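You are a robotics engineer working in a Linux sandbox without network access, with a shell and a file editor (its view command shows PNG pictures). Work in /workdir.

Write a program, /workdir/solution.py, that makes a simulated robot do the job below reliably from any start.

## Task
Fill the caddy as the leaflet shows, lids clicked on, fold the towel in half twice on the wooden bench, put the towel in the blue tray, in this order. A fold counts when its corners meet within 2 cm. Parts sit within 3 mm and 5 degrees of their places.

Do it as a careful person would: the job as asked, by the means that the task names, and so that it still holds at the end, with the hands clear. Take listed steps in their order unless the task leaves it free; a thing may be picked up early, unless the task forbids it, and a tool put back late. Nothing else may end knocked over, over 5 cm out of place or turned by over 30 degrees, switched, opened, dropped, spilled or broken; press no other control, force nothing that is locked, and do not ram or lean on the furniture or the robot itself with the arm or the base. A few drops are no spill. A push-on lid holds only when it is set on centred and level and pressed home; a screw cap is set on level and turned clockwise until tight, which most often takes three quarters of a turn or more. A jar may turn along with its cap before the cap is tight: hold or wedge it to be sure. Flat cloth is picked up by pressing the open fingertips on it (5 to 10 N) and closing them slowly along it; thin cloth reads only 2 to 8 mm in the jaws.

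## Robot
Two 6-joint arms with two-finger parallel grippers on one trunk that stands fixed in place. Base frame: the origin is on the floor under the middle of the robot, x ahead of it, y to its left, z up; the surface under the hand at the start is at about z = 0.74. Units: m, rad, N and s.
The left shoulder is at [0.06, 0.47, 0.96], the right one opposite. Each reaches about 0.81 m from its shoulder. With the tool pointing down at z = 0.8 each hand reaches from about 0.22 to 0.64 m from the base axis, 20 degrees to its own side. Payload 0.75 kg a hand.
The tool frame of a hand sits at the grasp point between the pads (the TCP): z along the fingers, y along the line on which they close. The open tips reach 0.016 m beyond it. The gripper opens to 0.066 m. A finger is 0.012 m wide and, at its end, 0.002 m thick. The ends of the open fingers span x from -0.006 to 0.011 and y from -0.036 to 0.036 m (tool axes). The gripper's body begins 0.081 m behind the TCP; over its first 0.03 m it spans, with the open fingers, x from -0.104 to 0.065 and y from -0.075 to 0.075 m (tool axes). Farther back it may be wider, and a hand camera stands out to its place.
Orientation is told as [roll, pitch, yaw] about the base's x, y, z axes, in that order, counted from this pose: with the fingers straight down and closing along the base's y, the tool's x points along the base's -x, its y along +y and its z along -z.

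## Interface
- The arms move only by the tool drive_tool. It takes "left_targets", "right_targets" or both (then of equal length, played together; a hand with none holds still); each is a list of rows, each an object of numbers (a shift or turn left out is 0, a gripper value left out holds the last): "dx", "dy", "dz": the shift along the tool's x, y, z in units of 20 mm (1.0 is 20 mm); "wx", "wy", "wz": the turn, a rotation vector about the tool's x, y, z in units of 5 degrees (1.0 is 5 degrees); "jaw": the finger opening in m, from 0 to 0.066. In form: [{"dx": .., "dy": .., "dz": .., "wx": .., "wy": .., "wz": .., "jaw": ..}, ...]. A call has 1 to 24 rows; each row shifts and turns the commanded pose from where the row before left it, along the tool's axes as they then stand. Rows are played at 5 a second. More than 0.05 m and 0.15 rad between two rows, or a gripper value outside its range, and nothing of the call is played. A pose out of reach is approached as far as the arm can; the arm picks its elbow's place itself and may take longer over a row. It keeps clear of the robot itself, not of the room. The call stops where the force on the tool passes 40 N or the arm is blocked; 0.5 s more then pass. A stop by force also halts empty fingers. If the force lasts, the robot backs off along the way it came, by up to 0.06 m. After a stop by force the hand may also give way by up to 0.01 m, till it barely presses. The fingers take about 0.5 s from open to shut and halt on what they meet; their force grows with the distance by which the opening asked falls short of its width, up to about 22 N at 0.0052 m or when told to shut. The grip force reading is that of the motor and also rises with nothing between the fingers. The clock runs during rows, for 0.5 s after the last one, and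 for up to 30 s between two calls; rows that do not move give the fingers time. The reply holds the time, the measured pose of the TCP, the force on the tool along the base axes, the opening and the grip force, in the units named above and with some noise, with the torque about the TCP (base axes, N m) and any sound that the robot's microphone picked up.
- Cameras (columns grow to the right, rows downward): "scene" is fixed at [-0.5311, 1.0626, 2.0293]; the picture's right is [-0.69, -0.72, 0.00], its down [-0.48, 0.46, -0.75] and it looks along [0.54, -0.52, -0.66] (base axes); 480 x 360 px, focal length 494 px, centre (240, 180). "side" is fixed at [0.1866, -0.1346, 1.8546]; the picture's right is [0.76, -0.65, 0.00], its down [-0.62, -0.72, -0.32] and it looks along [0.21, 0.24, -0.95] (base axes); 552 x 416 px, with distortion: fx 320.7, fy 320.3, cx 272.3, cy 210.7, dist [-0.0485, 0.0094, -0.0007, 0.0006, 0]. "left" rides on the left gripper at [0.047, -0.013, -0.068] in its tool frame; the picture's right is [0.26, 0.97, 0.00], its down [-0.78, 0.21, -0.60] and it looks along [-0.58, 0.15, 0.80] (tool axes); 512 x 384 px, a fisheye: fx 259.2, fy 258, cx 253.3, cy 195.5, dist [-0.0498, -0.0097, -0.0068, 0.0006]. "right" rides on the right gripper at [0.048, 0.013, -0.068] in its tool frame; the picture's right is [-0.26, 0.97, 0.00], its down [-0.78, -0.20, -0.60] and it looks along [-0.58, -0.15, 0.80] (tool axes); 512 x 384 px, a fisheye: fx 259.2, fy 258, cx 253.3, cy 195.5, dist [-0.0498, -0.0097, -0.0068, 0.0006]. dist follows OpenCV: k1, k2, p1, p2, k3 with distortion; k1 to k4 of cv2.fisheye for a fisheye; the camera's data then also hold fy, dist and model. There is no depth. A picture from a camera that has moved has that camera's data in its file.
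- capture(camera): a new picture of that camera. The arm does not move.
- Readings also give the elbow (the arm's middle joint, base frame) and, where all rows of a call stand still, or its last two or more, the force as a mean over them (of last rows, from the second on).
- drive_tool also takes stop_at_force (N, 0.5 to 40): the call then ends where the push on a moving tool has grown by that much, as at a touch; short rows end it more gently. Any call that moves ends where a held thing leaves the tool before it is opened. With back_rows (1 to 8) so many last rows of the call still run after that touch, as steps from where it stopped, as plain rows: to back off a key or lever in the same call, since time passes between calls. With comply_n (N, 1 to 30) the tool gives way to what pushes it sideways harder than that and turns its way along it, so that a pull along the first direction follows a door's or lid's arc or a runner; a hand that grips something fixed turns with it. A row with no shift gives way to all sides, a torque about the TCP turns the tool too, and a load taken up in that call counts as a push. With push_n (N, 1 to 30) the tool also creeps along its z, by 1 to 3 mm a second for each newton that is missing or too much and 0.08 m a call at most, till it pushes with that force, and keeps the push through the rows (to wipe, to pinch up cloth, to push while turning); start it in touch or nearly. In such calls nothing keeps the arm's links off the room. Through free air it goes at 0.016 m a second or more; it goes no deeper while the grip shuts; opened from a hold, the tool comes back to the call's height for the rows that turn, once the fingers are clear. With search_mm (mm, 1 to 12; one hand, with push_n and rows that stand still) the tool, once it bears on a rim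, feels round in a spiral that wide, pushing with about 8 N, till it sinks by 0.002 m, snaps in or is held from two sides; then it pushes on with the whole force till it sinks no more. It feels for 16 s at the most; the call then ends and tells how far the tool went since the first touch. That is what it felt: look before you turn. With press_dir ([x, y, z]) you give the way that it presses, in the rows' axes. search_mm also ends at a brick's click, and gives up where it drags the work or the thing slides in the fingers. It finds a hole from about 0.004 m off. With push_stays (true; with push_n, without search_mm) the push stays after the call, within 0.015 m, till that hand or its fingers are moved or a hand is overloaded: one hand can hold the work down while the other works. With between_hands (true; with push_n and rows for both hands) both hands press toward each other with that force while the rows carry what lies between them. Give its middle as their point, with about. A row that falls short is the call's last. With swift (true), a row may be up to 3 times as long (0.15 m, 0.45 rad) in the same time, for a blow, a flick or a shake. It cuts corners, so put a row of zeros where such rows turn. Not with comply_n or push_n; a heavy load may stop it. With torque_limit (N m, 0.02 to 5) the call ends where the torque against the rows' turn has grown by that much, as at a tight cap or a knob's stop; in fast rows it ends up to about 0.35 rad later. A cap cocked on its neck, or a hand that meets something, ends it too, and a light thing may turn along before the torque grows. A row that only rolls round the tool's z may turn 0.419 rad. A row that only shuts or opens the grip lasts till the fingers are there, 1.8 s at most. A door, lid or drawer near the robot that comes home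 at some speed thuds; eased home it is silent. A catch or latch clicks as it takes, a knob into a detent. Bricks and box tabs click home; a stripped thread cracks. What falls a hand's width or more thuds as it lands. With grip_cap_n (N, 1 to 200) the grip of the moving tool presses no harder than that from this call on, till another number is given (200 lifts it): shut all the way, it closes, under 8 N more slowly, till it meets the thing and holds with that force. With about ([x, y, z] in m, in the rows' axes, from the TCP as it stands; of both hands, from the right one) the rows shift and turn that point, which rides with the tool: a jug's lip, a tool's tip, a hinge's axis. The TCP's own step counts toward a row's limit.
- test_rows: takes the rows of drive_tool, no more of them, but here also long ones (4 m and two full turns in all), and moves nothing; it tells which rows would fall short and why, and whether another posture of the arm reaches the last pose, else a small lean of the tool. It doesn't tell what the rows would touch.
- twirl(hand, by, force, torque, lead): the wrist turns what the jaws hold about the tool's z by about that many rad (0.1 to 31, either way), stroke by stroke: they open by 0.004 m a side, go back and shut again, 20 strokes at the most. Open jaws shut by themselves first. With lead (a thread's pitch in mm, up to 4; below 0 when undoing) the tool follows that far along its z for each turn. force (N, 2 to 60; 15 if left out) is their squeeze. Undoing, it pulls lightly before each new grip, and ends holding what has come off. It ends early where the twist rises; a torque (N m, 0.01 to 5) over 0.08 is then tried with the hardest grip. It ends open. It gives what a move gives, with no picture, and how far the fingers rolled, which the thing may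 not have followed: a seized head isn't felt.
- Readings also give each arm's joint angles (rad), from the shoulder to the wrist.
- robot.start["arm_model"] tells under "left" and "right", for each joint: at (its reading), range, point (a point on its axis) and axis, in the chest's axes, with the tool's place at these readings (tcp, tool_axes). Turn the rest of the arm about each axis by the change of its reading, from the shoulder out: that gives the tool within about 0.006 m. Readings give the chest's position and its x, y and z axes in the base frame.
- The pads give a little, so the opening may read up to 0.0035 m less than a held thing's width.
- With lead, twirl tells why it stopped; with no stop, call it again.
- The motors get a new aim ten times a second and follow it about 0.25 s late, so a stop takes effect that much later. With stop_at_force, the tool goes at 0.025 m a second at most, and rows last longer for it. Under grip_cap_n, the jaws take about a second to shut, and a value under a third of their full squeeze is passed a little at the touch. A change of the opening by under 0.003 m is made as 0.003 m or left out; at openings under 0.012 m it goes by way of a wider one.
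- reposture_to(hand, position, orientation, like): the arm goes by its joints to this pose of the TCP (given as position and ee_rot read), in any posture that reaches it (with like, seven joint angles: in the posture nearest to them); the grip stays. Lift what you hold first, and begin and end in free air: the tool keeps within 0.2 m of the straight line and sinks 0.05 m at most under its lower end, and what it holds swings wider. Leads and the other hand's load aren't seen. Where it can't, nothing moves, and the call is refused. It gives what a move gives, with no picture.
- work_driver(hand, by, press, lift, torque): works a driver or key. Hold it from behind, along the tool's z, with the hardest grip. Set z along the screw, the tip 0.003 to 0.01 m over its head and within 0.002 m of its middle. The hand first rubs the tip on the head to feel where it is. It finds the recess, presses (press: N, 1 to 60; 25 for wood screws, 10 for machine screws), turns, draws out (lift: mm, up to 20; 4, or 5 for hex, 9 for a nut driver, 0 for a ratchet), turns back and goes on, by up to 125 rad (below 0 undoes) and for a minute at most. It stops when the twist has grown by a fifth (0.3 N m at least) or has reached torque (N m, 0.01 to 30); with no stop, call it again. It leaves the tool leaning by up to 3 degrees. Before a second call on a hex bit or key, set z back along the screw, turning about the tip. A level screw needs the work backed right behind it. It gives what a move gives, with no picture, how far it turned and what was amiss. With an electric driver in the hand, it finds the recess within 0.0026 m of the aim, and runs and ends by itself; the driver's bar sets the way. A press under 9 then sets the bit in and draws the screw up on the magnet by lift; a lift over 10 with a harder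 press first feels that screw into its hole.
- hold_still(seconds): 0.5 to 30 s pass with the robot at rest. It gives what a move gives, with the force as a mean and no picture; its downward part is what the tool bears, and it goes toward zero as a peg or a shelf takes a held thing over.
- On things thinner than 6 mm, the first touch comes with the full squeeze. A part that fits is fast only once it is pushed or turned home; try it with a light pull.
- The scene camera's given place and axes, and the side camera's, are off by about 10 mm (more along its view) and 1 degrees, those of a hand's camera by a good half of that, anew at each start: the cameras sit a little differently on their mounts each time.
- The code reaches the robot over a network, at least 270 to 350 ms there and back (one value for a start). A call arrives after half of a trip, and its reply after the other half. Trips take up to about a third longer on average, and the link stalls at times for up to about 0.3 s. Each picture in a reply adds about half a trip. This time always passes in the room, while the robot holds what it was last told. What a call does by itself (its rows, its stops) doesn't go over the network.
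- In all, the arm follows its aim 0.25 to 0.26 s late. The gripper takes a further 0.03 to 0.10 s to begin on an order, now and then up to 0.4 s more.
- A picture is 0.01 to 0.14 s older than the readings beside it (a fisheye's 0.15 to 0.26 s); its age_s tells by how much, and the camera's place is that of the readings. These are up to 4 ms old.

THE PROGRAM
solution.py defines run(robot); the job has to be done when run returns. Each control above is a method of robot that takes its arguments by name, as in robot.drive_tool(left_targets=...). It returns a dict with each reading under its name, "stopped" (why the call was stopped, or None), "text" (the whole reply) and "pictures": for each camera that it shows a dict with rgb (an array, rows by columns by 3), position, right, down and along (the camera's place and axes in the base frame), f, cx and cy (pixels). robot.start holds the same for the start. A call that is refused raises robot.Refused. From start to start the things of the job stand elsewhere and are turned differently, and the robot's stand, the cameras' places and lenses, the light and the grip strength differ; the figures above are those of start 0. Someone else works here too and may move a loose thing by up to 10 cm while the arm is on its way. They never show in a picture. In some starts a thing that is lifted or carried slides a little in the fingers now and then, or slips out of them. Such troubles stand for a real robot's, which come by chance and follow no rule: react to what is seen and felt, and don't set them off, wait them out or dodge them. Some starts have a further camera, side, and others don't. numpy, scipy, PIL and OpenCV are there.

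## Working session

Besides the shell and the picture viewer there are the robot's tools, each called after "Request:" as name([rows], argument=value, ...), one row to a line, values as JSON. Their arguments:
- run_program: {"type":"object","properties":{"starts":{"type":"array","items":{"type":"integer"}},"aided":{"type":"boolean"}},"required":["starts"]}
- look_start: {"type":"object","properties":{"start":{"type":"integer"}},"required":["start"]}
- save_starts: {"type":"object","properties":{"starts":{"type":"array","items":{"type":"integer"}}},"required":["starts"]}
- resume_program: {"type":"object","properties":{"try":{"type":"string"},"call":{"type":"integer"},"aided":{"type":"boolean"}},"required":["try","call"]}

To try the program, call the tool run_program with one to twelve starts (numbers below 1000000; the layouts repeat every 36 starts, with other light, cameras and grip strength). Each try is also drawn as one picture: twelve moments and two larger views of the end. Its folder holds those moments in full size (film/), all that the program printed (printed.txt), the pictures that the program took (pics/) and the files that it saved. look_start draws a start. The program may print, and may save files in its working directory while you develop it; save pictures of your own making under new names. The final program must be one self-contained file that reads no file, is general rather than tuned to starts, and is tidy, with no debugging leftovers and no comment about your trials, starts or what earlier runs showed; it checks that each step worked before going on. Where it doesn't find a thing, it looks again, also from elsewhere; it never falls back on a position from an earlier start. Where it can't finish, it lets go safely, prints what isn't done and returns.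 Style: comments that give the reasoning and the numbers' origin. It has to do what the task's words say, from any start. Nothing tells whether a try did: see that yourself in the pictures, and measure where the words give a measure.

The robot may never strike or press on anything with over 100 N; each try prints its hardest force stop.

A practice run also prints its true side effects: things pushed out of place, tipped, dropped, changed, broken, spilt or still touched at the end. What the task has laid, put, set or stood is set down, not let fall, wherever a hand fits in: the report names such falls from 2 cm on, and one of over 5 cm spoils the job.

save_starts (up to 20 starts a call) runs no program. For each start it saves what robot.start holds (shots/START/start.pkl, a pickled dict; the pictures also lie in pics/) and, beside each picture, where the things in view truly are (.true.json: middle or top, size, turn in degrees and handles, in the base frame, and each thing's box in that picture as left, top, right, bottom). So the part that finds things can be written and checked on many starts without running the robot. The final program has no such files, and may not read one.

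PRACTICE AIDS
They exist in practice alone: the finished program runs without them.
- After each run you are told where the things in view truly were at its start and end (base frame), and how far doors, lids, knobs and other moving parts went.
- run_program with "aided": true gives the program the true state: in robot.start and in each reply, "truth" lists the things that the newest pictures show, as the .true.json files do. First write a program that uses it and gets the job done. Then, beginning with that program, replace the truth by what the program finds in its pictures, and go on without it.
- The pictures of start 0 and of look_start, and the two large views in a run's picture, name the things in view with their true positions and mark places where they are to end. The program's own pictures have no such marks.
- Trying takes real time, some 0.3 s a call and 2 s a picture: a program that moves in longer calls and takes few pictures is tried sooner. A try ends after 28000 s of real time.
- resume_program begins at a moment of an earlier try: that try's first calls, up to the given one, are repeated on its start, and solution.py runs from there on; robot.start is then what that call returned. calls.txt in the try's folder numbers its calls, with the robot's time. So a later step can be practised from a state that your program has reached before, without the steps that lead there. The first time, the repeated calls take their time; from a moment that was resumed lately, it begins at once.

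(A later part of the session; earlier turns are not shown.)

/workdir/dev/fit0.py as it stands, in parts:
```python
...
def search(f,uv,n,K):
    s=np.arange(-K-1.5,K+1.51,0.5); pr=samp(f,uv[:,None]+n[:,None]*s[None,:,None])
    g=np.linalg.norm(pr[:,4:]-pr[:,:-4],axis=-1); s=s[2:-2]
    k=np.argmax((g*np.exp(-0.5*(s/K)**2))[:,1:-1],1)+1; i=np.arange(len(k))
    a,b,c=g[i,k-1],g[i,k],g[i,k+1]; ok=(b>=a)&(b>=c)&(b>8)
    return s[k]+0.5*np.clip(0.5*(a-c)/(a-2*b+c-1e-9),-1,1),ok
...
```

```bash
cd /workdir; cat src/a_base.py; cat src/e_clothsee.py
```

```text
import copy
import functools
import math

import cv2
import numpy as np
from scipy.optimize import least_squares
from scipy.spatial.transform import Rotation

DEG = math.pi / 180
UP = np.array([0.0, 0.0, 1.0])
BENCH_Z = 0.74
OPEN = 0.066    # widest opening of the jaws
TIP = 0.016     # the fingertips reach this far beyond the TCP
TOOL_DOWN = np.diag([-1.0, 1.0, -1.0])
SIDE = {'left': 1, 'right': -1}


class Trouble(Exception):
    """A step cannot be finished; the text says why."""


# ---------------------------------------------------------------- geometry

def turn(vector):
    return cv2.Rodrigues(np.array(vector, float))[0]


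def turns(vectors):
    return Rotation.from_rotvec(vectors).as_matrix()


def turn_of(matrix):
    return Rotation.from_matrix(matrix).as_rotvec()


def about_z(angle):
    return turn(UP * angle)


def along(angle):
    return np.array([math.cos(angle), math.sin(angle), 0.0])


def angle_of(vector):
    return math.atan2(vector[1], vector[0])


def wrap(angle, period=2 * math.pi):
    return (angle + period / 2) % period - period / 2


def unit(vector):
    return vector / (np.linalg.norm(vector, axis=-1, keepdims=True) + 1e-12)


def either(found, expected):
    return expected if found is None else found


def at_height(point, z):
    return np.array([point[0], point[1], z])


def tool_axes(yaw=0.0, lean=0.0, towards=None):
    """Fingers down and turned by yaw, then leaned so that they point towards that bearing."""
    towards = yaw if towards is None else towards
    return turn(np.cross(along(towards), UP) * lean) @ about_z(yaw) @ TOOL_DOWN


def between(first, last, count, jaw):
    """So many rows (position, axes, jaw) that lead evenly from one pose to the other."""
    twist = turn_of(last[1] @ first[1].T)
    return [(first[0] + (last[0] - first[0]) * t, turn(twist * t) @ first[1], jaw)
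            for t in np.arange(1, count + 1) / count]


class Camera:
    """A hand camera (OpenCV's fisheye model) at a place."""

    def __init__(self, lens, position, axes):
        self.lens, self.position, self.axes = lens, position, axes
        self.focal = np.array([lens['f'], lens['fy']])
        self.centre = np.array([lens['cx'], lens['cy']])

    def moved(self, shift=0.0, twist=(0.0, 0.0, 0.0)):
        return Camera(self.lens, self.position + shift, turn(twist) @ self.axes)

    def _stretch(self, angle):
        square, k = np.minimum(angle, 1.35) ** 2, self.lens['dist']   # the series fails past 1.35 rad
        return 1 + square * (k[0] + square * (k[1] + square * (k[2] + square * k[3])))

    def project(self, points):
        local = (points - self.position) @ self.axes
        radius = np.hypot(local[..., 0], local[..., 1]) + 1e-12
        angle = np.arctan2(radius, local[..., 2])
        return local[..., :2] * (angle * self._stretch(angle) / radius)[..., None] * self.focal + self.centre

    def rays(self, pixels):
        flat = (np.asarray(pixels, float) - self.centre) / self.focal
        angle = radius = np.linalg.norm(flat, axis=-1, keepdims=True) + 1e-12
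        for _ in range(10):
            angle = radius / self._stretch(angle)
        return np.concatenate([flat * np.sin(angle) / radius, np.cos(angle)], -1) @ self.axes.T

    def on_plane(self, pixels, z=BENCH_Z):
        rays = self.rays(pixels)
        return self.position + rays * (z - self.position[2]) / np.minimum(rays[..., 2:], -1e-3)


def sample(image, pixels, border=cv2.BORDER_REPLICATE):
    """The image's values at these pixel places (any array of them), interpolated."""
    flat = np.asarray(pixels, np.float32).reshape(-1, 2)
    count = len(flat)
    rows = np.resize(flat, (count // 1000 + 1, 1000, 2))    # remap takes under 32767 a side
    values = cv2.remap(image, rows, None, cv2.INTER_LINEAR, borderMode=border)
    return values.reshape(-1, *image.shape[2:])[:count].reshape(pixels.shape[:-1] + image.shape[2:])


def fill_hull(mask, pixels, value=1):
    corners = np.round(np.clip(pixels, -3000, 3000) * 8).astype(np.int32).reshape(-1, 2)
    cv2.fillConvexPoly(mask, cv2.convexHull(corners), value, shift=3)


def grow(mask, pixels):
    """The mask widened by so many pixels, or narrowed if the number is negative."""
    disc = cv2.getStructuringElement(cv2.MORPH_ELLIPSE, (2 * abs(pixels) + 1,) * 2)
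    return (cv2.dilate if pixels > 0 else cv2.erode)(mask.astype(np.uint8), disc) > 0


# ---------------------------------------------------------------- the gripper as its own camera sees it

def finger_edges():
    """Points and directions along the outline of the open fingers' ends, and each one's side."""
    corners = np.array([[[8.61, 1, 16], [14.67, 14.03, -14]],       # mm, tool axes, from the pad's face;
                        [[8.61, 0, 16], [-1.31, 0, 16]],            # measured in the hand cameras' pictures
                        [[-1.31, 0, 16], [-11.78, 2.75, -14]]]) / 1000 + [0, OPEN / 2, 0]
    steps = np.linspace(0.15, 0.85, 9)[:, None]
    points = np.vstack([a + (b - a) * steps for a, b in corners])
    ways = np.repeat(unit(corners[:, 1] - corners[:, 0]) * [[-1], [1], [1]], len(steps), 0)
    mirror = [1, -1, 1]
    return np.vstack([points * mirror, points]), np.vstack([ways * mirror, ways]), np.repeat([-1, 1], len(points))


def find_mount(picture, side):
    """The camera's true place on the gripper (tool axes), from the black fingers' outline."""
    axes = np.array([[0.256 * side, 0.967, 0], [-0.776, 0.205 * side, -0.596], [-0.576, 0.153 * side, 0.803]]).T
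    told = Camera(picture, np.array([0.0475, -0.0126 * side, -0.0685]), Rotation.from_matrix(axes).as_matrix())
    light = cv2.GaussianBlur(picture['rgb'].astype(np.float32), (0, 0), 0.7).max(-1)
    points, ways, sides = finger_edges()

    def outline(x):
        camera = told.moved(x[:3], x[3:])
        pixels = camera.project(points)
        tangent = unit(camera.project(points + ways * 1e-3) - pixels)
        return pixels, tangent[:, ::-1] * [-1, 1] * sides[:, None]

    # Mounts are off by 5 mm or so, which is many pixels at this range: search a grid first.
    grid = np.mgrid[-20:21:2, -20:21:2, -24:25:3].reshape(3, -1).T / 1000
    normals = outline(np.zeros(6))[1][::2]
    pixels = told.project(points[::2] - grid[:, None])
    soft = np.log(cv2.GaussianBlur(light, (0, 0), 1.5) + 15)
    contrast = sample(soft, pixels + 4 * normals) - sample(soft, pixels - 4 * normals)
    x = np.r_[grid[np.argmax(contrast.sum(1))], 0, 0, 0]
    for span in (8, 4, 2):
        pixels, normals = outline(x)
        steps = np.arange(-span - 1.5, span + 1.51, 0.25)
        profile = sample(light, pixels[:, None] + normals[:, None] * steps[:, None])
        rise = (profile[:, 6:] - profile[:, :-6]) / (profile[:, :-6] + 60) ** 0.3
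        found = pixels + normals * steps[3:-3][np.argmax(rise, 1), None]
        x = least_squares(lambda x: np.r_[((outline(x)[0] - found) * normals).sum(1), x[:3] * 43, x[3:] * 250],
                          x, loss='soft_l1', x_scale=1e-3).x
    return told.moved(x[:3], x[3:])


# Sections through a finger from its tip back: z, x from and to, y from and to (mm, from the pad's face).
FINGER = np.array([[16, -1.5, 8.7, 0, 1.5], [-14, -12, 14.8, 2, 14.2], [-42, -21, 25, 5, 29], [-70, -30, 27, 8, 40]])


def finger_sections(opening):
    """Corners of the sections of both fingers (finger, section, corner, xyz) in tool axes."""
    one = np.array([[[x, y + opening * 500, z] for x in (x0, x1) for y in (y0, y1)] for z, x0, x1, y0, y1 in FINGER])
    return np.array([one, one * [1, -1, 1]]) / 1000


def hidden_pixels(mount, opening, shape):
    """Where a hand camera sees its own fingers, or nothing as the lens's circle ends."""
    mask = np.zeros(shape, np.uint8)
    for finger in finger_sections(opening):
        for a, b in zip(finger, finger[1:]):
            for t in (0, 0.25, 0.5, 0.75):
                fill_hull(mask, mount.project(np.vstack([a + (b - a) * t, a + (b - a) * (t + 0.25)])))
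    rows, columns = np.indices(shape)
    return (mask > 0) | (np.hypot(columns - mount.centre[0], rows - mount.centre[1]) > 0.96 * mount.focal[0])


# ---------------------------------------------------------------- the arms

# Friction holds a joint until its command is this far ahead (measured by stepping to and fro).
PLAY = np.array([0.27, 0.40, 0.30, 0.08, 0.06, 0.22]) * DEG
SHOULDER_PLAY = 1.25 * DEG      # for each metre of reach, as the shoulder's friction grows with its load
STIFFNESS = np.array([250, 250, 227, 100, 70, 70])    # N m per rad, measured by pressing on the bench
LOWEST_ELBOW = np.array([0.302, 0.047])     # out and up from the shoulder at that joint's end (from the arm's model)
FOREARM = 0.30
SPARE_REACH = 0.018     # kept for droop and control


def camera_place(picture):
    axes = np.array([picture['right'], picture['down'], picture['along']]).T
    return np.array(picture['position']), Rotation.from_matrix(axes).as_matrix()


def step_between(first, second):
    """The shift and the turn from one pose to the other, in the axes of the first."""
    return first[1].T @ (second[0] - first[0]), turn_of(first[1].T @ second[1])


def as_row(shift, twist):
    return dict(zip(('dx', 'dy', 'dz', 'wx', 'wy', 'wz'), map(float, (*(shift / 0.02), *(twist / (5 * DEG))))))


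class Arm:
    """One arm: its kinematics, its last readings and what is known about their error."""

    def __init__(self, robot, name):
        start = robot.start
        self.robot, self.name, self.side = robot, name, SIDE[name]
        self.shoulder = np.array([0.06, 0.47 * self.side, 0.96])
        model = start['arm_model'][name]
        self.real = [i for i, axis in enumerate(model['axis']) if np.linalg.norm(axis) > 0.5]   # one is a dummy
        self.joint_axes, self.joint_points, self.zero, self.limits = (
            np.array(model[key], float)[self.real] for key in ('axis', 'point', 'at', 'range'))
        chest = np.array(start['chest position'])
        self.joint_points += chest
        self.tool = np.array(model['tcp']) + chest, Rotation.from_matrix(np.array(model['tool_axes']).T).as_matrix()
        self.hand_length = np.linalg.norm(np.cross(self.tool[0] - self.joint_points[4], self.joint_axes[4]))
        self.mount = find_mount(start['pictures'][name], self.side)
        self.wrist_error = np.zeros(3)
        self.wood = None
        self.read(start)
        position, axes = camera_place(start['pictures'][name])
        self.from_camera = axes.T @ (self.reading[0] - position), axes.T @ self.reading[1]
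        self.jaw, self.droop = OPEN, np.zeros(6)
        self.halt()
        self.command = self.reading[0], TOOL_DOWN    # the hands start out told to point straight down

    def read(self, reply):
        def value(key):
            return np.array(reply[f'{self.name}_{key}'], float)
        self.reading = value('position'), Rotation.from_euler('xyz', value('ee_rot')).as_matrix() @ TOOL_DOWN
        self.joints, self.force = value('joint angles')[self.real], value('contact_force')
        self.opening = float(value('opening'))

    def read_camera(self, picture):
        """A picture tells the newest pose; the arm creeps on for a moment after a move."""
        position, axes = camera_place(picture)
        self.reading = position + axes @ self.from_camera[0], axes @ self.from_camera[1]

    def forward(self, joints):
        """The tool's position, axes and Jacobian at these joint angles."""
        axes, shift, spins, pivots = np.eye(3), np.zeros(3), [], []
        for axis, point, angle in zip(self.joint_axes, self.joint_points, joints - self.zero):
            spins.append(axes @ axis)
            pivots.append(axes @ point + shift)
            step = turn(axis * angle)
            shift, axes = shift + axes @ (point - step @ point), axes @ step
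        position = axes @ self.tool[0] + shift
        return position, axes @ self.tool[1], np.vstack([np.cross(spins, position - pivots).T, np.array(spins).T])

    def inverse(self, position, axes, joints):
        """Joint angles near the given ones for this pose, and whether they reach it."""
        for _ in range(30):
            here, facing, jacobian = self.forward(joints)
            error = np.r_[position - here, turn_of(axes @ facing.T)]
            if np.abs(error).max() < 2e-5:
                return joints, True
            step = np.linalg.solve(jacobian.T @ jacobian + 1e-5 * np.eye(6), jacobian.T @ error)
            joints = joints + step / max(1.0, np.abs(step).max() / 0.4)
        return joints, False

    def wrist_axes(self, joints):
        return self.forward(joints)[2][3:, 3:].T

    def skew(self, joints):
        """The turn from the read to the true tool axes. It acts like offsets of the three wrist joints."""
        first, second, third = map(turn, self.wrist_axes(joints) * self.wrist_error[:, None])
        return first @ second @ third

    @property
    def position(self):
        return self.reading[0]

    @property
    def axes(self):
        return self.skew(self.joints) @ self.reading[1]

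    def solve(self, position, axes, joints):
        """The joint readings at which the tool truly has this pose, and whether the arm gets there."""
        for _ in range(2):
            joints, reached = self.inverse(position, self.skew(joints).T @ axes, joints)
        return joints, reached

    def spare_reach(self, position, axes):
        """How much farther out the wrist could go than it is in this true pose."""
        skew = about_z(angle_of(position - self.shoulder) - angle_of(self.position - self.shoulder))
        skew = skew @ self.skew(self.joints) @ skew.T
        wrist = position - skew.T @ axes[:, 2] * self.hand_length - self.shoulder
        wrist = np.array([math.hypot(*wrist[:2]), wrist[2]])
        if angle_of(wrist) > angle_of(LOWEST_ELBOW):
            return np.linalg.norm(LOWEST_ELBOW) + FOREARM - np.linalg.norm(wrist)
        return FOREARM - np.linalg.norm(wrist - LOWEST_ELBOW) if wrist[0] > LOWEST_ELBOW[0] else FOREARM

    def leaned(self, position, axes, way=None):
        """These axes, with the fingers leaned along that way (or outward) just enough to reach the position."""
        way = unit((position - self.shoulder) * [1, 1, 0]) if way is None else way
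        for lean in np.arange(0, 60 * DEG, DEG):
            leaning = turn(np.cross(way, UP) * lean) @ axes
            if self.spare_reach(position, leaning) >= SPARE_REACH:
                break
        return leaning

    def row(self, position, axes, jaw, push=0.0):
        """The drive_tool row to this true pose, pressing down with so many newtons.

        The command leads each joint by its friction, its droop and what it gives under the push.
        """
        joints, _ = self.solve(position, axes, self.aim)
        play = np.maximum(PLAY, np.eye(6)[1] * SHOULDER_PLAY * math.hypot(*(position - self.shoulder)[:2]))
        self.lead = np.clip(self.lead + 20 * (joints - self.aim), -play, play)
        jacobian = self.forward(joints)[2]
        extra = jacobian @ (self.lead + self.droop - push * jacobian[2] / STIFFNESS)
        steps = step_between(self.command, (position + extra[:3], turn(extra[3:]) @ self.skew(joints).T @ axes))
        # A row may step 0.05 m and 0.15 rad; what is left over goes into the next one.
        shift, twist = (step / max(1.0, np.linalg.norm(step) / most) for step, most in zip(steps, (0.049, 0.147)))
        self.command = self.command[0] + self.command[1] @ shift, self.command[1] @ turn(twist)
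        self.aim, self.goal, self.jaw = joints, (position, axes), jaw
        return {**as_row(shift, twist), 'jaw': float(jaw)}

    def meets_body(self, joints):
        """Whether the robot keeps the hand out of this posture, or out of a press from it, to spare its own body."""
        position, axes, _ = self.forward(joints)
        if position[0] > 0.30:
            return False
        poses = [self.command, (np.array([0.36, position[1], 0.95]), axes), (position - [0.009, 0, 0.01], axes)]
        rows = [as_row(*step_between(*pair)) for pair in zip(poses, poses[1:])]
        return "robot's body" in self.robot.test_rows(**{f'{self.name}_targets': rows})['text']

    def learn_droop(self):
        """In free air, whatever the joints miss their aim by is droop, unless the robot has cut a command short."""
        joints, _ = self.inverse(*self.reading, self.joints)
        missed = self.droop + self.aim - joints
        self.droop, self.aim = np.clip(missed, -3 * DEG, 3 * DEG), joints
        if (missed != self.droop).any():
            extra = self.forward(joints)[2] @ (self.lead + self.droop)
            self.command = self.reading[0] + extra[:3], turn(extra[3:]) @ self.reading[1]

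    def halt(self):
        """After a stop the robot takes the measured pose as its command."""
        self.command, self.goal, self.lead = self.reading, (self.position, self.axes), np.zeros(6)
        self.aim, _ = self.inverse(*self.reading, self.joints)

    def path(self, *poses, step=0.035, jaw=None, rest=1):
        """Rows (position, axes, jaw) straight on through these poses; axes of None stay as they are."""
        position, axes = self.goal
        rows = []
        for target, facing in poses:
            twist = np.zeros(3) if facing is None else turn_of(facing @ axes.T)
            count = max(1, math.ceil(np.linalg.norm(target - position) / step), math.ceil(np.linalg.norm(twist) / 0.11))
            rows += between((position, axes), (target, turn(twist) @ axes), count, self.jaw if jaw is None else jaw)
            position, axes, _ = rows[-1]
        return rows + rows[-1:] * rest


# ---------------------------------------------------------------- pictures

def wood_colour(colours):
    """The yellowest of the common colours on the bench: the towel, tray and leaflet are all bluer than wood."""
    blues = np.arange(-1.2, 0.4, 0.01)
    shares = np.array([np.mean(np.abs(colours[:, 1] - blue) < 0.05) for blue in blues])
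    first = np.argmax(shares > min(0.12, 0.9 * shares.max()))
    blue = blues[first + np.argmax(shares[first:first + 15])]
    return np.median(colours[np.abs(colours[:, 1] - blue) < 0.08], 0)


class View:
    """A hand camera's picture with the arm's state at that moment.

    Its tint holds log(R/G), log(B/G) and the mean log brightness, all relative to the bench's wood,
    so that they don't depend on the light or on the camera's colour cast.
    """

    def __init__(self, arm, picture):
        self.arm, self.joints, self.reading, self.opening = arm, arm.joints, arm.reading, arm.opening
        self.rgb = picture['rgb']
        self.hidden = hidden_pixels(arm.mount, arm.opening, self.rgb.shape[:2])
        self.place(arm.axes)
        logs = np.log(cv2.GaussianBlur(self.rgb.astype(np.float32), (0, 0), 0.8) + 8)
        colours = np.dstack([logs[..., 0] - logs[..., 1], logs[..., 2] - logs[..., 1], logs.mean(-1)])
        if arm.wood is None:
            bench = self.camera.project(np.mgrid[0.3:0.8:0.005, -0.58:0.6:0.005, BENCH_Z:1].reshape(3, -1).T)
            shown = sample((~self.hidden).astype(np.float32), bench, cv2.BORDER_CONSTANT) > 0.99
            arm.wood = wood_colour(sample(colours, bench[shown]))
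        self.wood = arm.wood
        for width in (1.3, 1.0, 0.7):
            near = colours[(np.abs(colours - self.wood) < np.array([0.09, 0.15, 0.45]) * width).all(-1) & ~self.hidden]
            if len(near) > 3000:
                self.wood = np.median(near, 0)
        self.tint = (colours - self.wood).astype(np.float32)

    def place(self, axes):
        self.axes = axes
        mount = self.arm.mount
        self.camera = Camera(mount.lens, self.reading[0] + axes @ mount.position, axes @ mount.axes)

    def hide(self, points):
        """Leaves out what lies behind the thing that these points span."""
        mask = self.hidden.astype(np.uint8)
        fill_hull(mask, self.camera.project(points))
        self.hidden = mask > 0

    def clear(self):
        """1 where an edge can be measured: away from the fingers and the picture's rim."""
        return np.pad(~grow(self.hidden, 3)[3:-3, 3:-3], 3).astype(np.float32)

    def smooth(self):
        return cv2.GaussianBlur(self.rgb.astype(np.float32), (0, 0), 0.7)

    def contrast(self):
        """The colour gradient's products xx, xy and yy, scaled so that faint edges count nearly as much as hard ones."""
        soft = cv2.GaussianBlur(self.smooth, (0, 0), 1.0)
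        down, right = np.gradient(soft, axis=(0, 1))
        tensor = np.dstack([(a * b).sum(-1) for a, b in ((right, right), (right, down), (down, down))])
        return tensor * self.clear[..., None] / (np.sqrt(tensor[..., :1] + tensor[..., 2:]) + 3) ** 1.3

    def paints(self):
        """For each paint, 1 where it shows and -1 where it doesn't. The limits hold 98 in 100 of its pixels."""
        red, blue, light = np.moveaxis(self.tint, -1, 0)
        warm = (red > 0.14) & (red < 0.55)
        rules = {'red': red > 0.55,
                 'blue': (red < -0.12) & (blue > 0.58),
                 'yellow': (np.abs(red) < 0.14) & (blue < -0.65) & (light > -1.2),
                 'orange': warm & (blue < -0.8) & (light > blue - 0.05),
                 'brown': warm & (blue < -0.25) & (light < np.minimum(blue - 0.05, -0.8)),
                 'white': (red > -0.36) & (red < -0.03) & (blue > 0.12) & (blue < 0.55) & (light > -0.9),
                 'caddy': (red + 0.27 * blue > 0.07) & (red < 0.4) & (np.abs(blue) < 0.5) & (light < 0.05),
                 'hollow': light < cv2.GaussianBlur(light, (0, 0), 14) - 0.1,
                 'wood': self.is_wood()}
        return {paint: np.where(rule, 1.0, -1.0) for paint, rule in rules.items()}

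    def is_wood(self):
        red, blue, light = np.moveaxis(self.tint, -1, 0)
        return (np.abs(red) < 0.085) & (np.abs(blue) < 0.17) & (np.abs(light) < 0.6) & ~self.hidden

    def at(self, points, image):
        """What this image of the view holds where these points show; 0 where they cannot be seen."""
        image = np.where(self.hidden if image.ndim == 2 else self.hidden[..., None], 0, image).astype(np.float32)
        return sample(image, self.camera.project(points), cv2.BORDER_CONSTANT)


# ---------------------------------------------------------------- the robot

class Rig:
    """The robot's controls, in true poses."""

    def __init__(self, robot):
        self.robot = robot
        self.left, self.right = self.arms = [Arm(robot, name) for name in SIDE]
        self.text = ''

    def call(self, control, **arguments):
        reply = getattr(self.robot, control)(**arguments)
        for arm in self.arms:
            arm.read(reply)
        self.text += reply['text']
        return reply

    def play(self, paths, free=True, **options):
        """Plays the arms' paths together. False if the robot stopped short."""
        self.text = ''
        length = max(map(len, paths.values()))
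        for first in range(0, length, 24):
            rows = {f'{arm.name}_targets': [arm.row(*path[min(i, len(path) - 1)])
                                            for i in range(first, min(first + 24, length))]
                    for arm, path in paths.items()}
            if self.call('drive_tool', **rows, **options)['stopped'] or 'out of reach' in self.text:
                for arm in paths:
                    arm.halt()
                return False
        if free:
            for arm in paths:
                arm.learn_droop()
        return True

    def move(self, arm, *poses, step=0.035, jaw=None, rest=1, **options):
        return self.play({arm: arm.path(*poses, step=step, jaw=jaw, rest=rest)}, **options)

    def grip(self, arms, openings):
        """Works the fingers through these openings while the arms stay as they are. False if cut short."""
        self.text = ''
        rows = [{'jaw': float(jaw)} for jaw in openings]
        stopped = self.call('drive_tool', **{f'{arm.name}_targets': rows for arm in arms})['stopped']
        for arm in arms:
            arm.jaw = rows[-1]['jaw']
            if stopped:
                arm.halt()
        return not stopped

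    def look(self, arm):
        picture = self.robot.capture(camera=arm.name)['pictures'][arm.name]
        arm.read_camera(picture)
        return View(arm, picture)


# ---------------------------------------------------------------- seeing the towel and the tray

TOWEL = np.array([0.32, 0.46])      # spread out, along x and y
TRAY = np.array([0.286, 0.216])     # outside of its rim
TRAY_RIM, TRAY_FLOOR = 0.77, 0.745


class Patch:
    """A level rectangle: its middle, the bearing of its first side, and its size."""

    def __init__(self, middle, bearing, size):
        self.middle, self.bearing, self.size = middle, bearing, np.array(size)
        self.ways = np.array([along(bearing), along(bearing + 90 * DEG)])

    def grid(self, step):
        first, second = (np.arange(-round(side / step / 2), round(side / step / 2) + 1) * step for side in self.size)
        return self.middle + first[:, None, None] * self.ways[0] + second[:, None] * self.ways[1]


def tray_evidence(view):
    """1 where the view shows the tray's blue, -1 elsewhere."""
    return np.where((view.tint[..., 0] < -0.36) & (view.tint[..., 1] > 0.6), 1.0, -1.0)


def cloth_evidence(view):
    """1 where the view shows cloth, whose white and red are both bluer than wood; -1 on wood or the tray."""
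    red, blue, light = np.moveaxis(view.tint, -1, 0)
    evidence = np.where(light > -1.1, np.clip((blue - 0.17) / 0.1, -1, 1), 0)
    return np.where(tray_evidence(view) > 0, -1, evidence)


def find_patch(views, evidence, guess, slack, swing):
    """The rectangle near the guess that is best filled with the evidence and best framed by its lack."""
    step, frame = 0.003, 5
    images = [evidence(view) for view in views]
    inner = tuple(np.round(guess.size[::-1] / step).astype(int) // 2 * 2 + 1)
    outer = tuple(side + 2 * frame for side in inner)
    best = None
    for bearing in guess.bearing + np.arange(-swing, swing + 1e-6, 1.5 * DEG):
        points = Patch(guess.middle, bearing, guess.size + 2 * (slack + frame * step)).grid(step)
        votes = np.clip(sum(view.at(points, image) for view, image in zip(views, images)), -1, 1)
        inside, whole = (cv2.boxFilter(votes, -1, box, normalize=False, borderType=cv2.BORDER_CONSTANT)
                         for box in (inner, outer))
        filled = inside / np.prod(inner)
        score = filled - 0.5 * (whole - inside) / (np.prod(outer) - np.prod(inner))
        cell = np.unravel_index(np.argmax(score), score.shape)
        if best is None or score[cell] > best[0]:
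            best = score[cell], filled[cell], Patch(points[cell], bearing, guess.size)
    return best[2] if best[1] > 0.45 else None


def cloth_end(view, point, way, expected, slack=0.035):
    """How far the cloth reaches from the point along that way; None unless its edge shows against the ground."""
    reach = np.arange(expected - slack, expected + slack, 0.001)
    points = point + reach[:, None, None] * way + np.linspace(-0.012, 0.012, 9)[:, None] * np.cross(UP, way)
    profile = view.at(points, cloth_evidence(view)).mean(1)
    drop = np.convolve(profile, np.repeat([-1, 1], 8) / 16, 'valid')     # over 8 mm on either side
    if drop.max() < 0.6:
        return None
    return reach[np.argmax(drop) + 8] - 0.0005


def halfway(view, point, way, length):
    """The point moved along that way to halfway between the cloth's two edges; None if neither shows."""
    ahead, behind = (cloth_end(view, point, sign * way, length / 2) for sign in (1, -1))
    shifts = [sign * (end - length / 2) for sign, end in ((1, ahead), (-1, behind)) if end is not None]
    return point + way * np.mean(shifts) if shifts else None


def same_spot(far_view, point, near_view):
    """Where the near view shows the bit of cloth that the far view shows at this point, by its checks.

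    The checks repeat every 40 mm, so the search stays within 16 mm.
    """
    span, size = 16, 0.11
    pattern = []
    for view, side in ((far_view, size), (near_view, size + span / 500)):
        points = Patch(point, 0.0, (side, side)).grid(0.001)
        cloth = view.at(points, cloth_evidence(view)) > 0.5
        if cloth.mean() < 0.15:
            return None
        red = np.minimum(view.at(points, view.tint[..., 0]), 0.35)
        pattern.append(np.where(cloth, red - red[cloth].mean(), 0).astype(np.float32))
    match = cv2.matchTemplate(pattern[1], pattern[0], cv2.TM_CCORR_NORMED)
    cell = np.array(np.unravel_index(np.argmax(match), match.shape))
    same_spot.debug = match.max(), cell - span  #D
    if match.max() < 0.25 or np.abs(cell - span).max() == span:
        return None
    return point + np.r_[cell - span, 0] / 1000


def cloth_corner(view, corner, first, second, slack=0.035):
    """The cloth's corner near this one, from its two edges, whose outward ways are given; None if one is hidden."""
    for _ in range(2):
        for way, other in ((first, second), (second, first)):
            end = cloth_end(view, corner - other * 0.035, way, 0.0, slack)
            if end is None:
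                return None
            corner = corner + way * end
    return corner
```

```bash
cd /workdir; cat dev/x.py dev/sol_towel.py dev/cl.py dev/tv.py dev/ed.py; cat src/i_run.py; cat dev/sol_mid.py
```

```text
# experiment harness: final modules plus logging
import sys,os,glob,pickle; sys.path[:0]=['/workdir/dev']
import numpy as np
np.set_printoptions(precision=4, suppress=True, linewidth=200)
for f in sorted(glob.glob('/workdir/src/[a-z]_*.py')): exec(compile(open(f).read(),f,'exec'),globals())
def startno(): return int(os.getcwd().split('start')[-1].split('_')[0])
class Spy:
    def __init__(s,robot):
        s.r=robot; s.start=robot.start; s.Refused=robot.Refused; s.log=[]; s.pics=[]; s.last=robot.start; s.tag=''; s.truth=robot.start.get('truth')
        sys.stdout=open('out.txt','w',buffering=1)
    def __getattr__(s,name):
        def f(**kw):
            r=getattr(s.r,name)(**kw); s.log.append(dict(name=name,kw=kw,reply={k:v for k,v in r.items() if k!='pictures'})); s.truth=r.get('truth')
            if 'left_position' in r: s.last=r
            if name=='capture':
                p=dict(r['pictures'][kw['camera']]); p.update(cam=kw['camera'],tag=s.tag,truth=r.get('truth'),reading={k:v for k,v in s.last.items() if k not in('pictures','truth','text')},call=len(s.log)); s.pics.append(p)
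            if r.get('stopped'): print(f'[{len(s.log)}] STOPPED',r['stopped'])
            for l in r['text'].split('\n'):
                if 'heard' in l or 'short' in l: print(f'[{len(s.log)}]',l[:200])
            return r
        return f
    def save(s): pickle.dump(dict(start=s.start,log=s.log,pics=s.pics),open('log.pkl','wb'))
    def thing(s,name): return [t for t in s.truth or [] if t['name']==name]
def show(rig,arm,tag=''):
    print(f"[{len(rig.robot.log)}] t={rig.robot.last['t']} {tag} {arm.name[0]} p={arm.position} e={((arm.position-arm.goal[0])*1000).round(1)} eR={np.degrees(turn_of(arm.axes@arm.goal[1].T)).round(1)} F={arm.force} jaw={arm.opening}")
def log_towel(rig,tag,cam='scene'):
    sp=rig.robot; sp.tag=tag; sp.capture(camera=cam); t=sp.thing('towel')
    if not t: print(tag,'towel not seen'); return
    t=t[0]; C=np.array(t['own_corners']); d=lambda i,j:int(1000*np.linalg.norm(C[i]-C[j]))
    print(f'[{len(sp.log)}]',tag,'corners',(C*1000).round().astype(int).tolist(),'top',t['top_z'],'open',t['lies_open'],'d01',d(0,1),'d23',d(2,3),'d03',d(0,3),'d12',d(1,2),{k:v for k,v in t.items() if k not in('name','centre','corners','own_corners','top_z','lies_open','box')} or ''); return C
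def snap(rig,tag,*arms):
    C=log_towel(rig,tag)
    for a in arms: rig.look(a)
    return C
def tell(rig,tag,s,q,T=None):
    T=[t for t in (T or rig.robot.truth or []) if s.name in t['name'] and 'centre' in t]; txt=''
    if T:
        h=getattr(s,'height',0.03 if s.name=='caddy' else 0.265); c=s.world(UP*h/2); t=min(T,key=lambda t:np.linalg.norm(t['centre']-c))
        txt=f"err {((c-t['centre'])*1000).round(1)} true {t['centre']} tilt {t.get('tilt')}"+''.join(f' {k}={v}' for k,v in t.items() if k not in('name','centre','size','yaw','tilt','foot_top_z','box'))
    print(f'[{len(rig.robot.log)}] {tag} {s.name} q={q:.2f} tilt={np.degrees(s.axes[:2,2]).round(1)}',txt)
exec(open('/workdir/dev/x.py').read())
exec(open('/workdir/dev/var.py').read())
def close_look(rig,tag,C):
    r=rig.right
    rig.move(r,holding(r,at_height(C.mean(0)-[0.07,0.035,0],0.84),TOOL_DOWN),jaw=OPEN,rest=2); return snap(rig,tag,r)
def fix(rig,tag,C,ground,least):
    r=rig.right; C=close_look(rig,tag+' before',C)
    lag=C[:,1].max()-C[0,1]-0.003
    if lag>least:
        stroke(rig,r,C[0]-[0.05,0.035,0],np.array([0,lag,0]),ground); C=close_look(rig,tag+' after',C)
    return C
def run(robot):
    sp=Spy(robot); rig=Rig(sp); n=startno(); vary(n)
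    t=[t for t in robot.start['truth'] if 'caddy' in t['name']]
    caddy=Caddy(at_height(t[0]['centre'],.74),about_z((t[0]['yaw']+90)*DEG)) if t else Caddy([0.35,0.4,.74])
    try:
        strip,tray=first_fold(rig,caddy); packet=second_fold(rig,strip,tray)
        r=rig.right; g=r.goal; fix(rig,'bench',log_towel(rig,'x'),0.74,0.008); rig.move(r,g,jaw=OPEN,rest=2)
        put_in_tray(rig,packet,tray); fix(rig,'tray',log_towel(rig,'x'),0.745,0.004)
    finally: sp.save()
import sys,re,glob,numpy as np
# compact cloth log: corners relative to corner 0
for d in sorted(glob.glob(f'/workdir/runs/{sys.argv[1]}*'),key=lambda d:int(re.search(r'start(\d+)',d)[1])):
    print('==',d.split('/')[-1])
    for l in open(d+'/out.txt'):
        m=re.match(r'\[(\d+)\] (.*) corners (\[\[.*\]\]) top (\S+) open (\S+)',l)
        if m and re.search(sys.argv[2],m[2]):
            C=np.array(eval(m[3])); sp=max(np.linalg.norm(a-b) for a in C for b in C)
            if sp<150: print(f'  {m[2]:8s}',C[0].tolist(),*[(c-C[0]).tolist() for c in C[1:]],'spread',int(sp),'top',m[4])
            else: print(f'  {m[2]:8s}',C[0].tolist(),(C[1]-C[0]).tolist(),C[3].tolist(),(C[2]-C[3]).tolist(),'top',m[4])
        elif len(sys.argv)>3 and re.search(sys.argv[3],l): print('    ',re.sub(r' +',' ',re.sub(r' p=\[.*?\]| eR=\[.*?\]| t=\S+','',l))[:150].strip())
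# towel pictures of runs: tv.py "run run" "tag|tag" cam cols scale
import sys,re
from sheet import *
ims=[];lab=[]
for run in sys.argv[1].split():
    P=load(run)['pics']; first=[i for i,p in enumerate(P) if p['tag']==(sys.argv[6] if len(sys.argv)>6 else 'start')]; first=first[0] if first else 0
    for i,p in enumerate(P):
        if i>=first and re.fullmatch(sys.argv[2],p['tag']) and p['cam'] in sys.argv[3].split():
            im=p['rgb']
            if p['cam'] in('scene','side'):
                t=[t for t in p['truth'] if t['name']=='towel']
                if t and 'box' in t[0]:
                    b=np.array(t[0]['box']); c=(b[:2]+b[2:])//2; r=max(40,(b[2:]-b[:2]).max()*0.62); x0=int(np.clip(c[0]-r*4/3,0,im.shape[1]-r*8/3)); y0=int(np.clip(c[1]-r,0,im.shape[0]-2*r)); x0,y0=max(x0,0),max(y0,0)
                    im=cv2.resize(im[y0:int(y0+2*r),x0:int(x0+r*8/3)],(512,384),interpolation=cv2.INTER_CUBIC)
            ims.append(im); lab.append(f"{run.split('start')[-1]} {p['call']} {p['tag']}")
sheet(ims,int(sys.argv[4]),float(sys.argv[5]),lab); print(len(ims))
def sub(f,a,b,n=1):
    s=open(f).read(); assert s.count(a)>=1,(f,a)
    if n==1: assert s.count(a)==1,(f,a,s.count(a))
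    open(f,'w').write(s.replace(a,b))
def between(f,a,b,new):
    s=open(f).read(); assert s.count(a)==1,(f,a,s.count(a)); i=s.index(a); j=s.index(b,i) if b else len(s)
    open(f,'w').write(s[:i]+new+s[j:])
A,B,C,D,E,F,G,H,I=('/workdir/src/'+n+'.py' for n in('a_base','b_calib','c_shapes','d_find','e_clothsee','f_cloth','g_towel','h_caddy','i_run'))


# ---------------------------------------------------------------- the job

def let_go(rig, filler):
    """Sets down what the hands hold and takes them up, clear of the work."""
    try:
        if filler.item:
            filler.put_down()
        arms = [arm for arm in rig.arms if arm.jaw < 0.001 and not filler.item]     # shut on the towel
        if arms:
            rig.play({arm: arm.path(holding(arm, at_height(arm.goal[0], BENCH_Z + 0.035), arm.goal[1]), step=0.012)
                      for arm in arms}, free=False)
            release_cloth(rig, arms)
        rig.play({arm: arm.path(holding(arm, at_height(arm.goal[0], max(arm.goal[0][2], 0.95)), arm.goal[1]), step=0.015)
                  for arm in rig.arms})
    except (Trouble, rig.robot.Refused) as trouble:
        print(f'The hands could not be cleared: {trouble}.')


def run(robot):
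    rig = Rig(robot)
    filler = Filler(rig)
    undone = ['filling the caddy', 'the first fold', 'the second fold', 'putting the towel in the tray']
    try:
        filler.fill()
        undone.pop(0)
        strip, tray = first_fold(rig, filler.caddy)
        undone.pop(0)
        packet = second_fold(rig, strip, tray)
        undone.pop(0)
        put_in_tray(rig, packet, tray)
        print('Done: the caddy is filled and the folded towel lies in the tray.')
    except (Trouble, robot.Refused) as trouble:
        print(f"Stopped, as {trouble}. Not done: {', '.join(undone)}.")
        let_go(rig, filler)
exec(open('/workdir/dev/x.py').read())
def strip_place(towel, tray, caddy):
    right = tray.grid(0.01)[..., 1].max() + 0.015 + TOWEL[1] / 2
    left = surfaces([caddy])[:, 1].min() - 0.02 - TOWEL[1] / 2
    y = np.clip(0.04, right, left) if right < left else (left + right) / 2
    return np.array([0.302, y, BENCH_Z])
def mid2(rig,strip,tray,W,insets,press):
    left,right=rig.arms
    rig.robot.tag='strip'
    strip, views = find_near(rig, 'folded towel', rig.arms, cloth_evidence, strip, 0.05, 9 * DEG)
    ahead, across = strip.ways
    points={}
    for arm,other in ((left,right),(right,left)):
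        rig.play({arm: arm.path(holding(arm, at_height(strip.middle + ahead*0.02+across*arm.side*0.03, 0.93), TOOL_DOWN), rest=2),
                  other: other.path(holding(other, at_height(strip.middle + across*other.side*0.2, 0.93), TOOL_DOWN))})
        rig.robot.tag='high2'
        view=rig.look(arm)
        point=strip.middle
        print(arm.name,'ends',[cloth_end(view,point,s*across,.23) for s in(1,-1)],[cloth_end(view,point,s*ahead,.08) for s in(1,-1)])
        point=either(halfway(view,point,across,STRIP[1]),point); point=either(halfway(view,point,ahead,STRIP[0]),point)
        points[arm]=point+ahead*(STRIP[0]/2-insets[arm.name])
    axes={left:left.leaned(at_height(points[left],BENCH_Z+TIP),tool_axes(strip.bearing),ahead)}
    lean=math.acos(-axes[left][2,2])
    axes[right]=tool_axes(strip.bearing,min(40*DEG,lean+33*DEG))
    print('points',points[left],points[right],'lean',lean/DEG)
    rig.move(right,holding(right,at_height(points[right],0.80),axes[right]),jaw=W,rest=2)
    ok=pinch(rig,{right:(points[right],axes[right])},W)
    print('first jaw',right.opening); snap(rig,'held1')
    if not ok: return
    level=right.goal[0][2]+right.goal[1][2,2]*TIP-0.02
    aside=turn(np.cross(across,UP)*20*DEG)
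    axes[right]=aside@axes[right]
    rig.move(right,tips_at(at_height(points[right],level+0.006),axes[right]),step=0.01)
    rig.move(left,tips_at(at_height(points[left]+across*0.08+ahead*0.01,0.86),axes[left]),tips_at(at_height(points[left]+ahead*0.005,0.80),axes[left]),jaw=0.056,rest=2)
    rig.robot.tag='low2'; rig.look(left)
    if press:
        pinch(rig,{left:(points[left],axes[left])},0.040,push=6)
    else:
        rig.move(left,tips_at(at_height(points[left],BENCH_Z+0.02),axes[left]),step=0.012)
        rig.move(left,tips_at(at_height(points[left],BENCH_Z+0.007),axes[left]),step=0.005,free=False)
        show(rig,left,'clamp')
        rig.grip([left],[*np.arange(0.05,0,-0.005),0,0,0])
    print('two jaw',left.opening,right.opening); snap(rig,'held',left,right)
    half=np.linalg.norm(points[left]-points[right])/2-0.001
    mid=(points[left]+points[right])/2
    axes={arm:about_z(-strip.bearing)@axes[arm] for arm in rig.arms}
    end=np.array([mid[0],-0.09,BENCH_Z])
    rig.play({arm: arm.path(holding(arm,at_height(mid+AHEAD*arm.side*half,0.80),axes[arm]),holding(arm,at_height(mid+AHEAD*arm.side*half+[0,0.02,0],0.90),axes[arm]),step=0.012,rest=0) for arm in rig.arms})
    print('up jaw',left.opening,right.opening)
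    lay_down(rig,{arm:(end+AHEAD*arm.side*half,axes[arm]) for arm in rig.arms},np.array([0,1.,0]),0.21,0)
    rig.play({left:left.path((np.array([0.38,0.25,0.97]),TOOL_DOWN),jaw=OPEN),right:right.path((right.goal[0]+UP*0.03,None),(right.goal[0]+UP*0.1,None),holding(right,at_height(end+[-0.02,0.04,0],0.92),TOOL_DOWN),jaw=OPEN,rest=2)})
    snap(rig,'fold 2',right)
    return Patch(np.array([strip.middle[0],end[1]+0.095,0.744]),0,PACKET)
def run(robot):
    global PACKET_PINCH,PACKET_TILT
    sp=Spy(robot); rig=Rig(sp); n=startno()
    t=[t for t in robot.start['truth'] if 'caddy' in t['name']]
    caddy=Caddy(at_height(t[0]['centre'],.74),about_z((t[0]['yaw']+90)*DEG)) if t else Caddy([0.35,0.4,.74])
    W=0.046; insets=dict(left=0.018,right=[0.090,0.104][n//2%2]); press=n%2; print('VAR',W,insets,press)
    PACKET_PINCH,PACKET_TILT=0.038,-3
    try:
        strip,tray=first_fold(rig,caddy); packet=mid2(rig,strip,tray,W,insets,press)
        #if packet: put_in_tray(rig,packet,tray)
    finally: sp.save()
```

```bash
cd /workdir; cat > dev/dl.py <<'EOF'
import sys,re,glob,numpy as np
# corner shifts between two tags
for d in sorted(glob.glob(f'/workdir/runs/{sys.argv[1]}*'),key=lambda d:int(re.search(r'start(\d+)',d)[1])):
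    last=None; txt=''
    for l in open(d+'/out.txt'):
        m=re.match(r'\[(\d+)\] (.*) corners (\[\[.*\]\]) top (\S+) open (\S+)',l)
        if m:
            C=np.array(eval(m[3]))
            if re.fullmatch(sys.argv[2],m[2]) and last is not None: print(d.split('start')[-1],txt,'| bottom R,L',(C-last)[0][:2],(C-last)[3][:2],'top R,L',(C-last)[1][:2],(C-last)[2][:2]); txt=''
            last=C
        elif re.search('jaw [0-9]|VAR',l): txt+=' '+l.strip()[:40]
EOF
python dev/dl.py 045 held1; python dev/dl.py 043 held; python dev/dl.py 041 held; ls runs | sed 's/_start.*//' | uniq -c | tail -22 | tr '\n' ' '
```

```text
84  VAR 0.046 {'left': 0.018, 'right': 0.09} first jaw 0.0022 | bottom R,L [-5  7] [ -6 -10] top R,L [-1 17] [ -6 -16]
85  VAR 0.046 {'left': 0.018, 'right': 0.09} first jaw 0.0035 | bottom R,L [-7 19] [ -3 -24] top R,L [-6 24] [ -3 -24]
86  VAR 0.046 {'left': 0.018, 'right': 0.104 first jaw 0.0019 | bottom R,L [-4  1] [ -9 -19] top R,L [-1 11] [-10 -20]
87  VAR 0.046 {'left': 0.018, 'right': 0.104 first jaw 0.0022 | bottom R,L [-9  7] [ -7 -10] top R,L [-7 17] [ -7 -14]
88  VAR 0.046 {'left': 0.018, 'right': 0.09} first jaw 0.0027 | bottom R,L [-6 11] [ -5 -20] top R,L [-5 13] [ -4 -22]
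89  VAR 0.046 {'left': 0.018, 'right': 0.09} first jaw 0.0018 | bottom R,L [-3  6] [ -7 -11] top R,L [-2 12] [ -6 -18]
90  VAR 0.046 {'left': 0.018, 'right': 0.104 first jaw 0.0049 | bottom R,L [-15  18] [ -8 -21] top R,L [-15  23] [ -8 -21]
91  VAR 0.046 {'left': 0.018, 'right': 0.104 first jaw 0.0022 | bottom R,L [-3  8] [-5 -9] top R,L [-2 15] [ -5 -14]
72  VAR 0.04 {'left': 0.02, 'right': 0.022} two jaw 0.0024 0.0021 True | bottom R,L [ 7 13] [-13 -10] top R,L [ 9 20] [  5 -27]
72  four jaw 0.0021 trail 0.2000000000000000 | bottom R,L [-2 -2] [-1 -3] top R,L [ 1 -5] [ 2 -6]
73  VAR 0.044 {'left': 0.02, 'right': 0.022} two jaw 0.0022 0.002 True | bottom R,L [-8 14] [-15 -10] top R,L [-4 22] [-11 -20]
73  four jaw 0.0022 trail 0.2110000000000000 | bottom R,L [ 0 -1] [ 0 -1] top R,L [ 1 -2] [ 1 -2]
74  VAR 0.04 {'left': 0.02, 'right': 0.032} two jaw 0.002 0.002 True | bottom R,L [-19  10] [ -8 -11] top R,L [-11  23] [ -4 -20]
74  four jaw 0.002 trail 0.18450000000000005 | bottom R,L [ 0 -2] [ 0 -2] top R,L [ 0 -1] [0 0]
75  VAR 0.044 {'left': 0.02, 'right': 0.032} two jaw 0.0022 0.0019 True | bottom R,L [-6 12] [ -3 -10] top R,L [ 1 21] [  0 -18]
75  four jaw 0.0022 trail 0.1920000000000000 | bottom R,L [-1 -2] [-2 -2] top R,L [-1  2] [-1 -1]
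60  VAR 0.064 9 two jaw 0.0029 True | bottom R,L [10 37] [ -4 -25] top R,L [11 37] [ -4 -26]
61  VAR 0.056 9 two jaw 0.0036 True | bottom R,L [-5 21] [  0 -20] top R,L [-4 32] [ -1 -20]
62  VAR 0.044 9 two jaw 0.004 True | bottom R,L [ 4 20] [  1 -20] top R,L [ 4 21] [  2 -19]
63  VAR 0.064 14 two jaw 0.0035 True | bottom R,L [-1 14] [  0 -33] top R,L [ 1 19] [  0 -33]
64  VAR 0.056 14 two jaw 0.004 True | bottom R,L [ 7 27] [ -1 -14] top R,L [ 7 27] [ -1 -14]
65  VAR 0.044 14 two jaw 0.0037 True | bottom R,L [ 2 20] [  1 -18] top R,L [ 1 20] [  1 -18]
66  VAR 0.064 9 two jaw 0.0082 True | bottom R,L [-1 21] [  0 -22] top R,L [ 0 29] [  0 -23]
67  VAR 0.056 9 two jaw 0.0032 True | bottom R,L [-6 19] [ -3 -21] top R,L [-4 29] [ -4 -20]
68  VAR 0.044 9 two jaw 0.0044 True | bottom R,L [ 3 21] [  2 -17] top R,L [ 2 23] [  2 -18]
      2 024       4 025       1 026       3 027       2 028       2 029       3 030       4 031      10 032       1 033       3 034       1 035       8 036       2 037       1 038      12 039      12 040       9 041       1 042       4 043       8 044       8 045 
```

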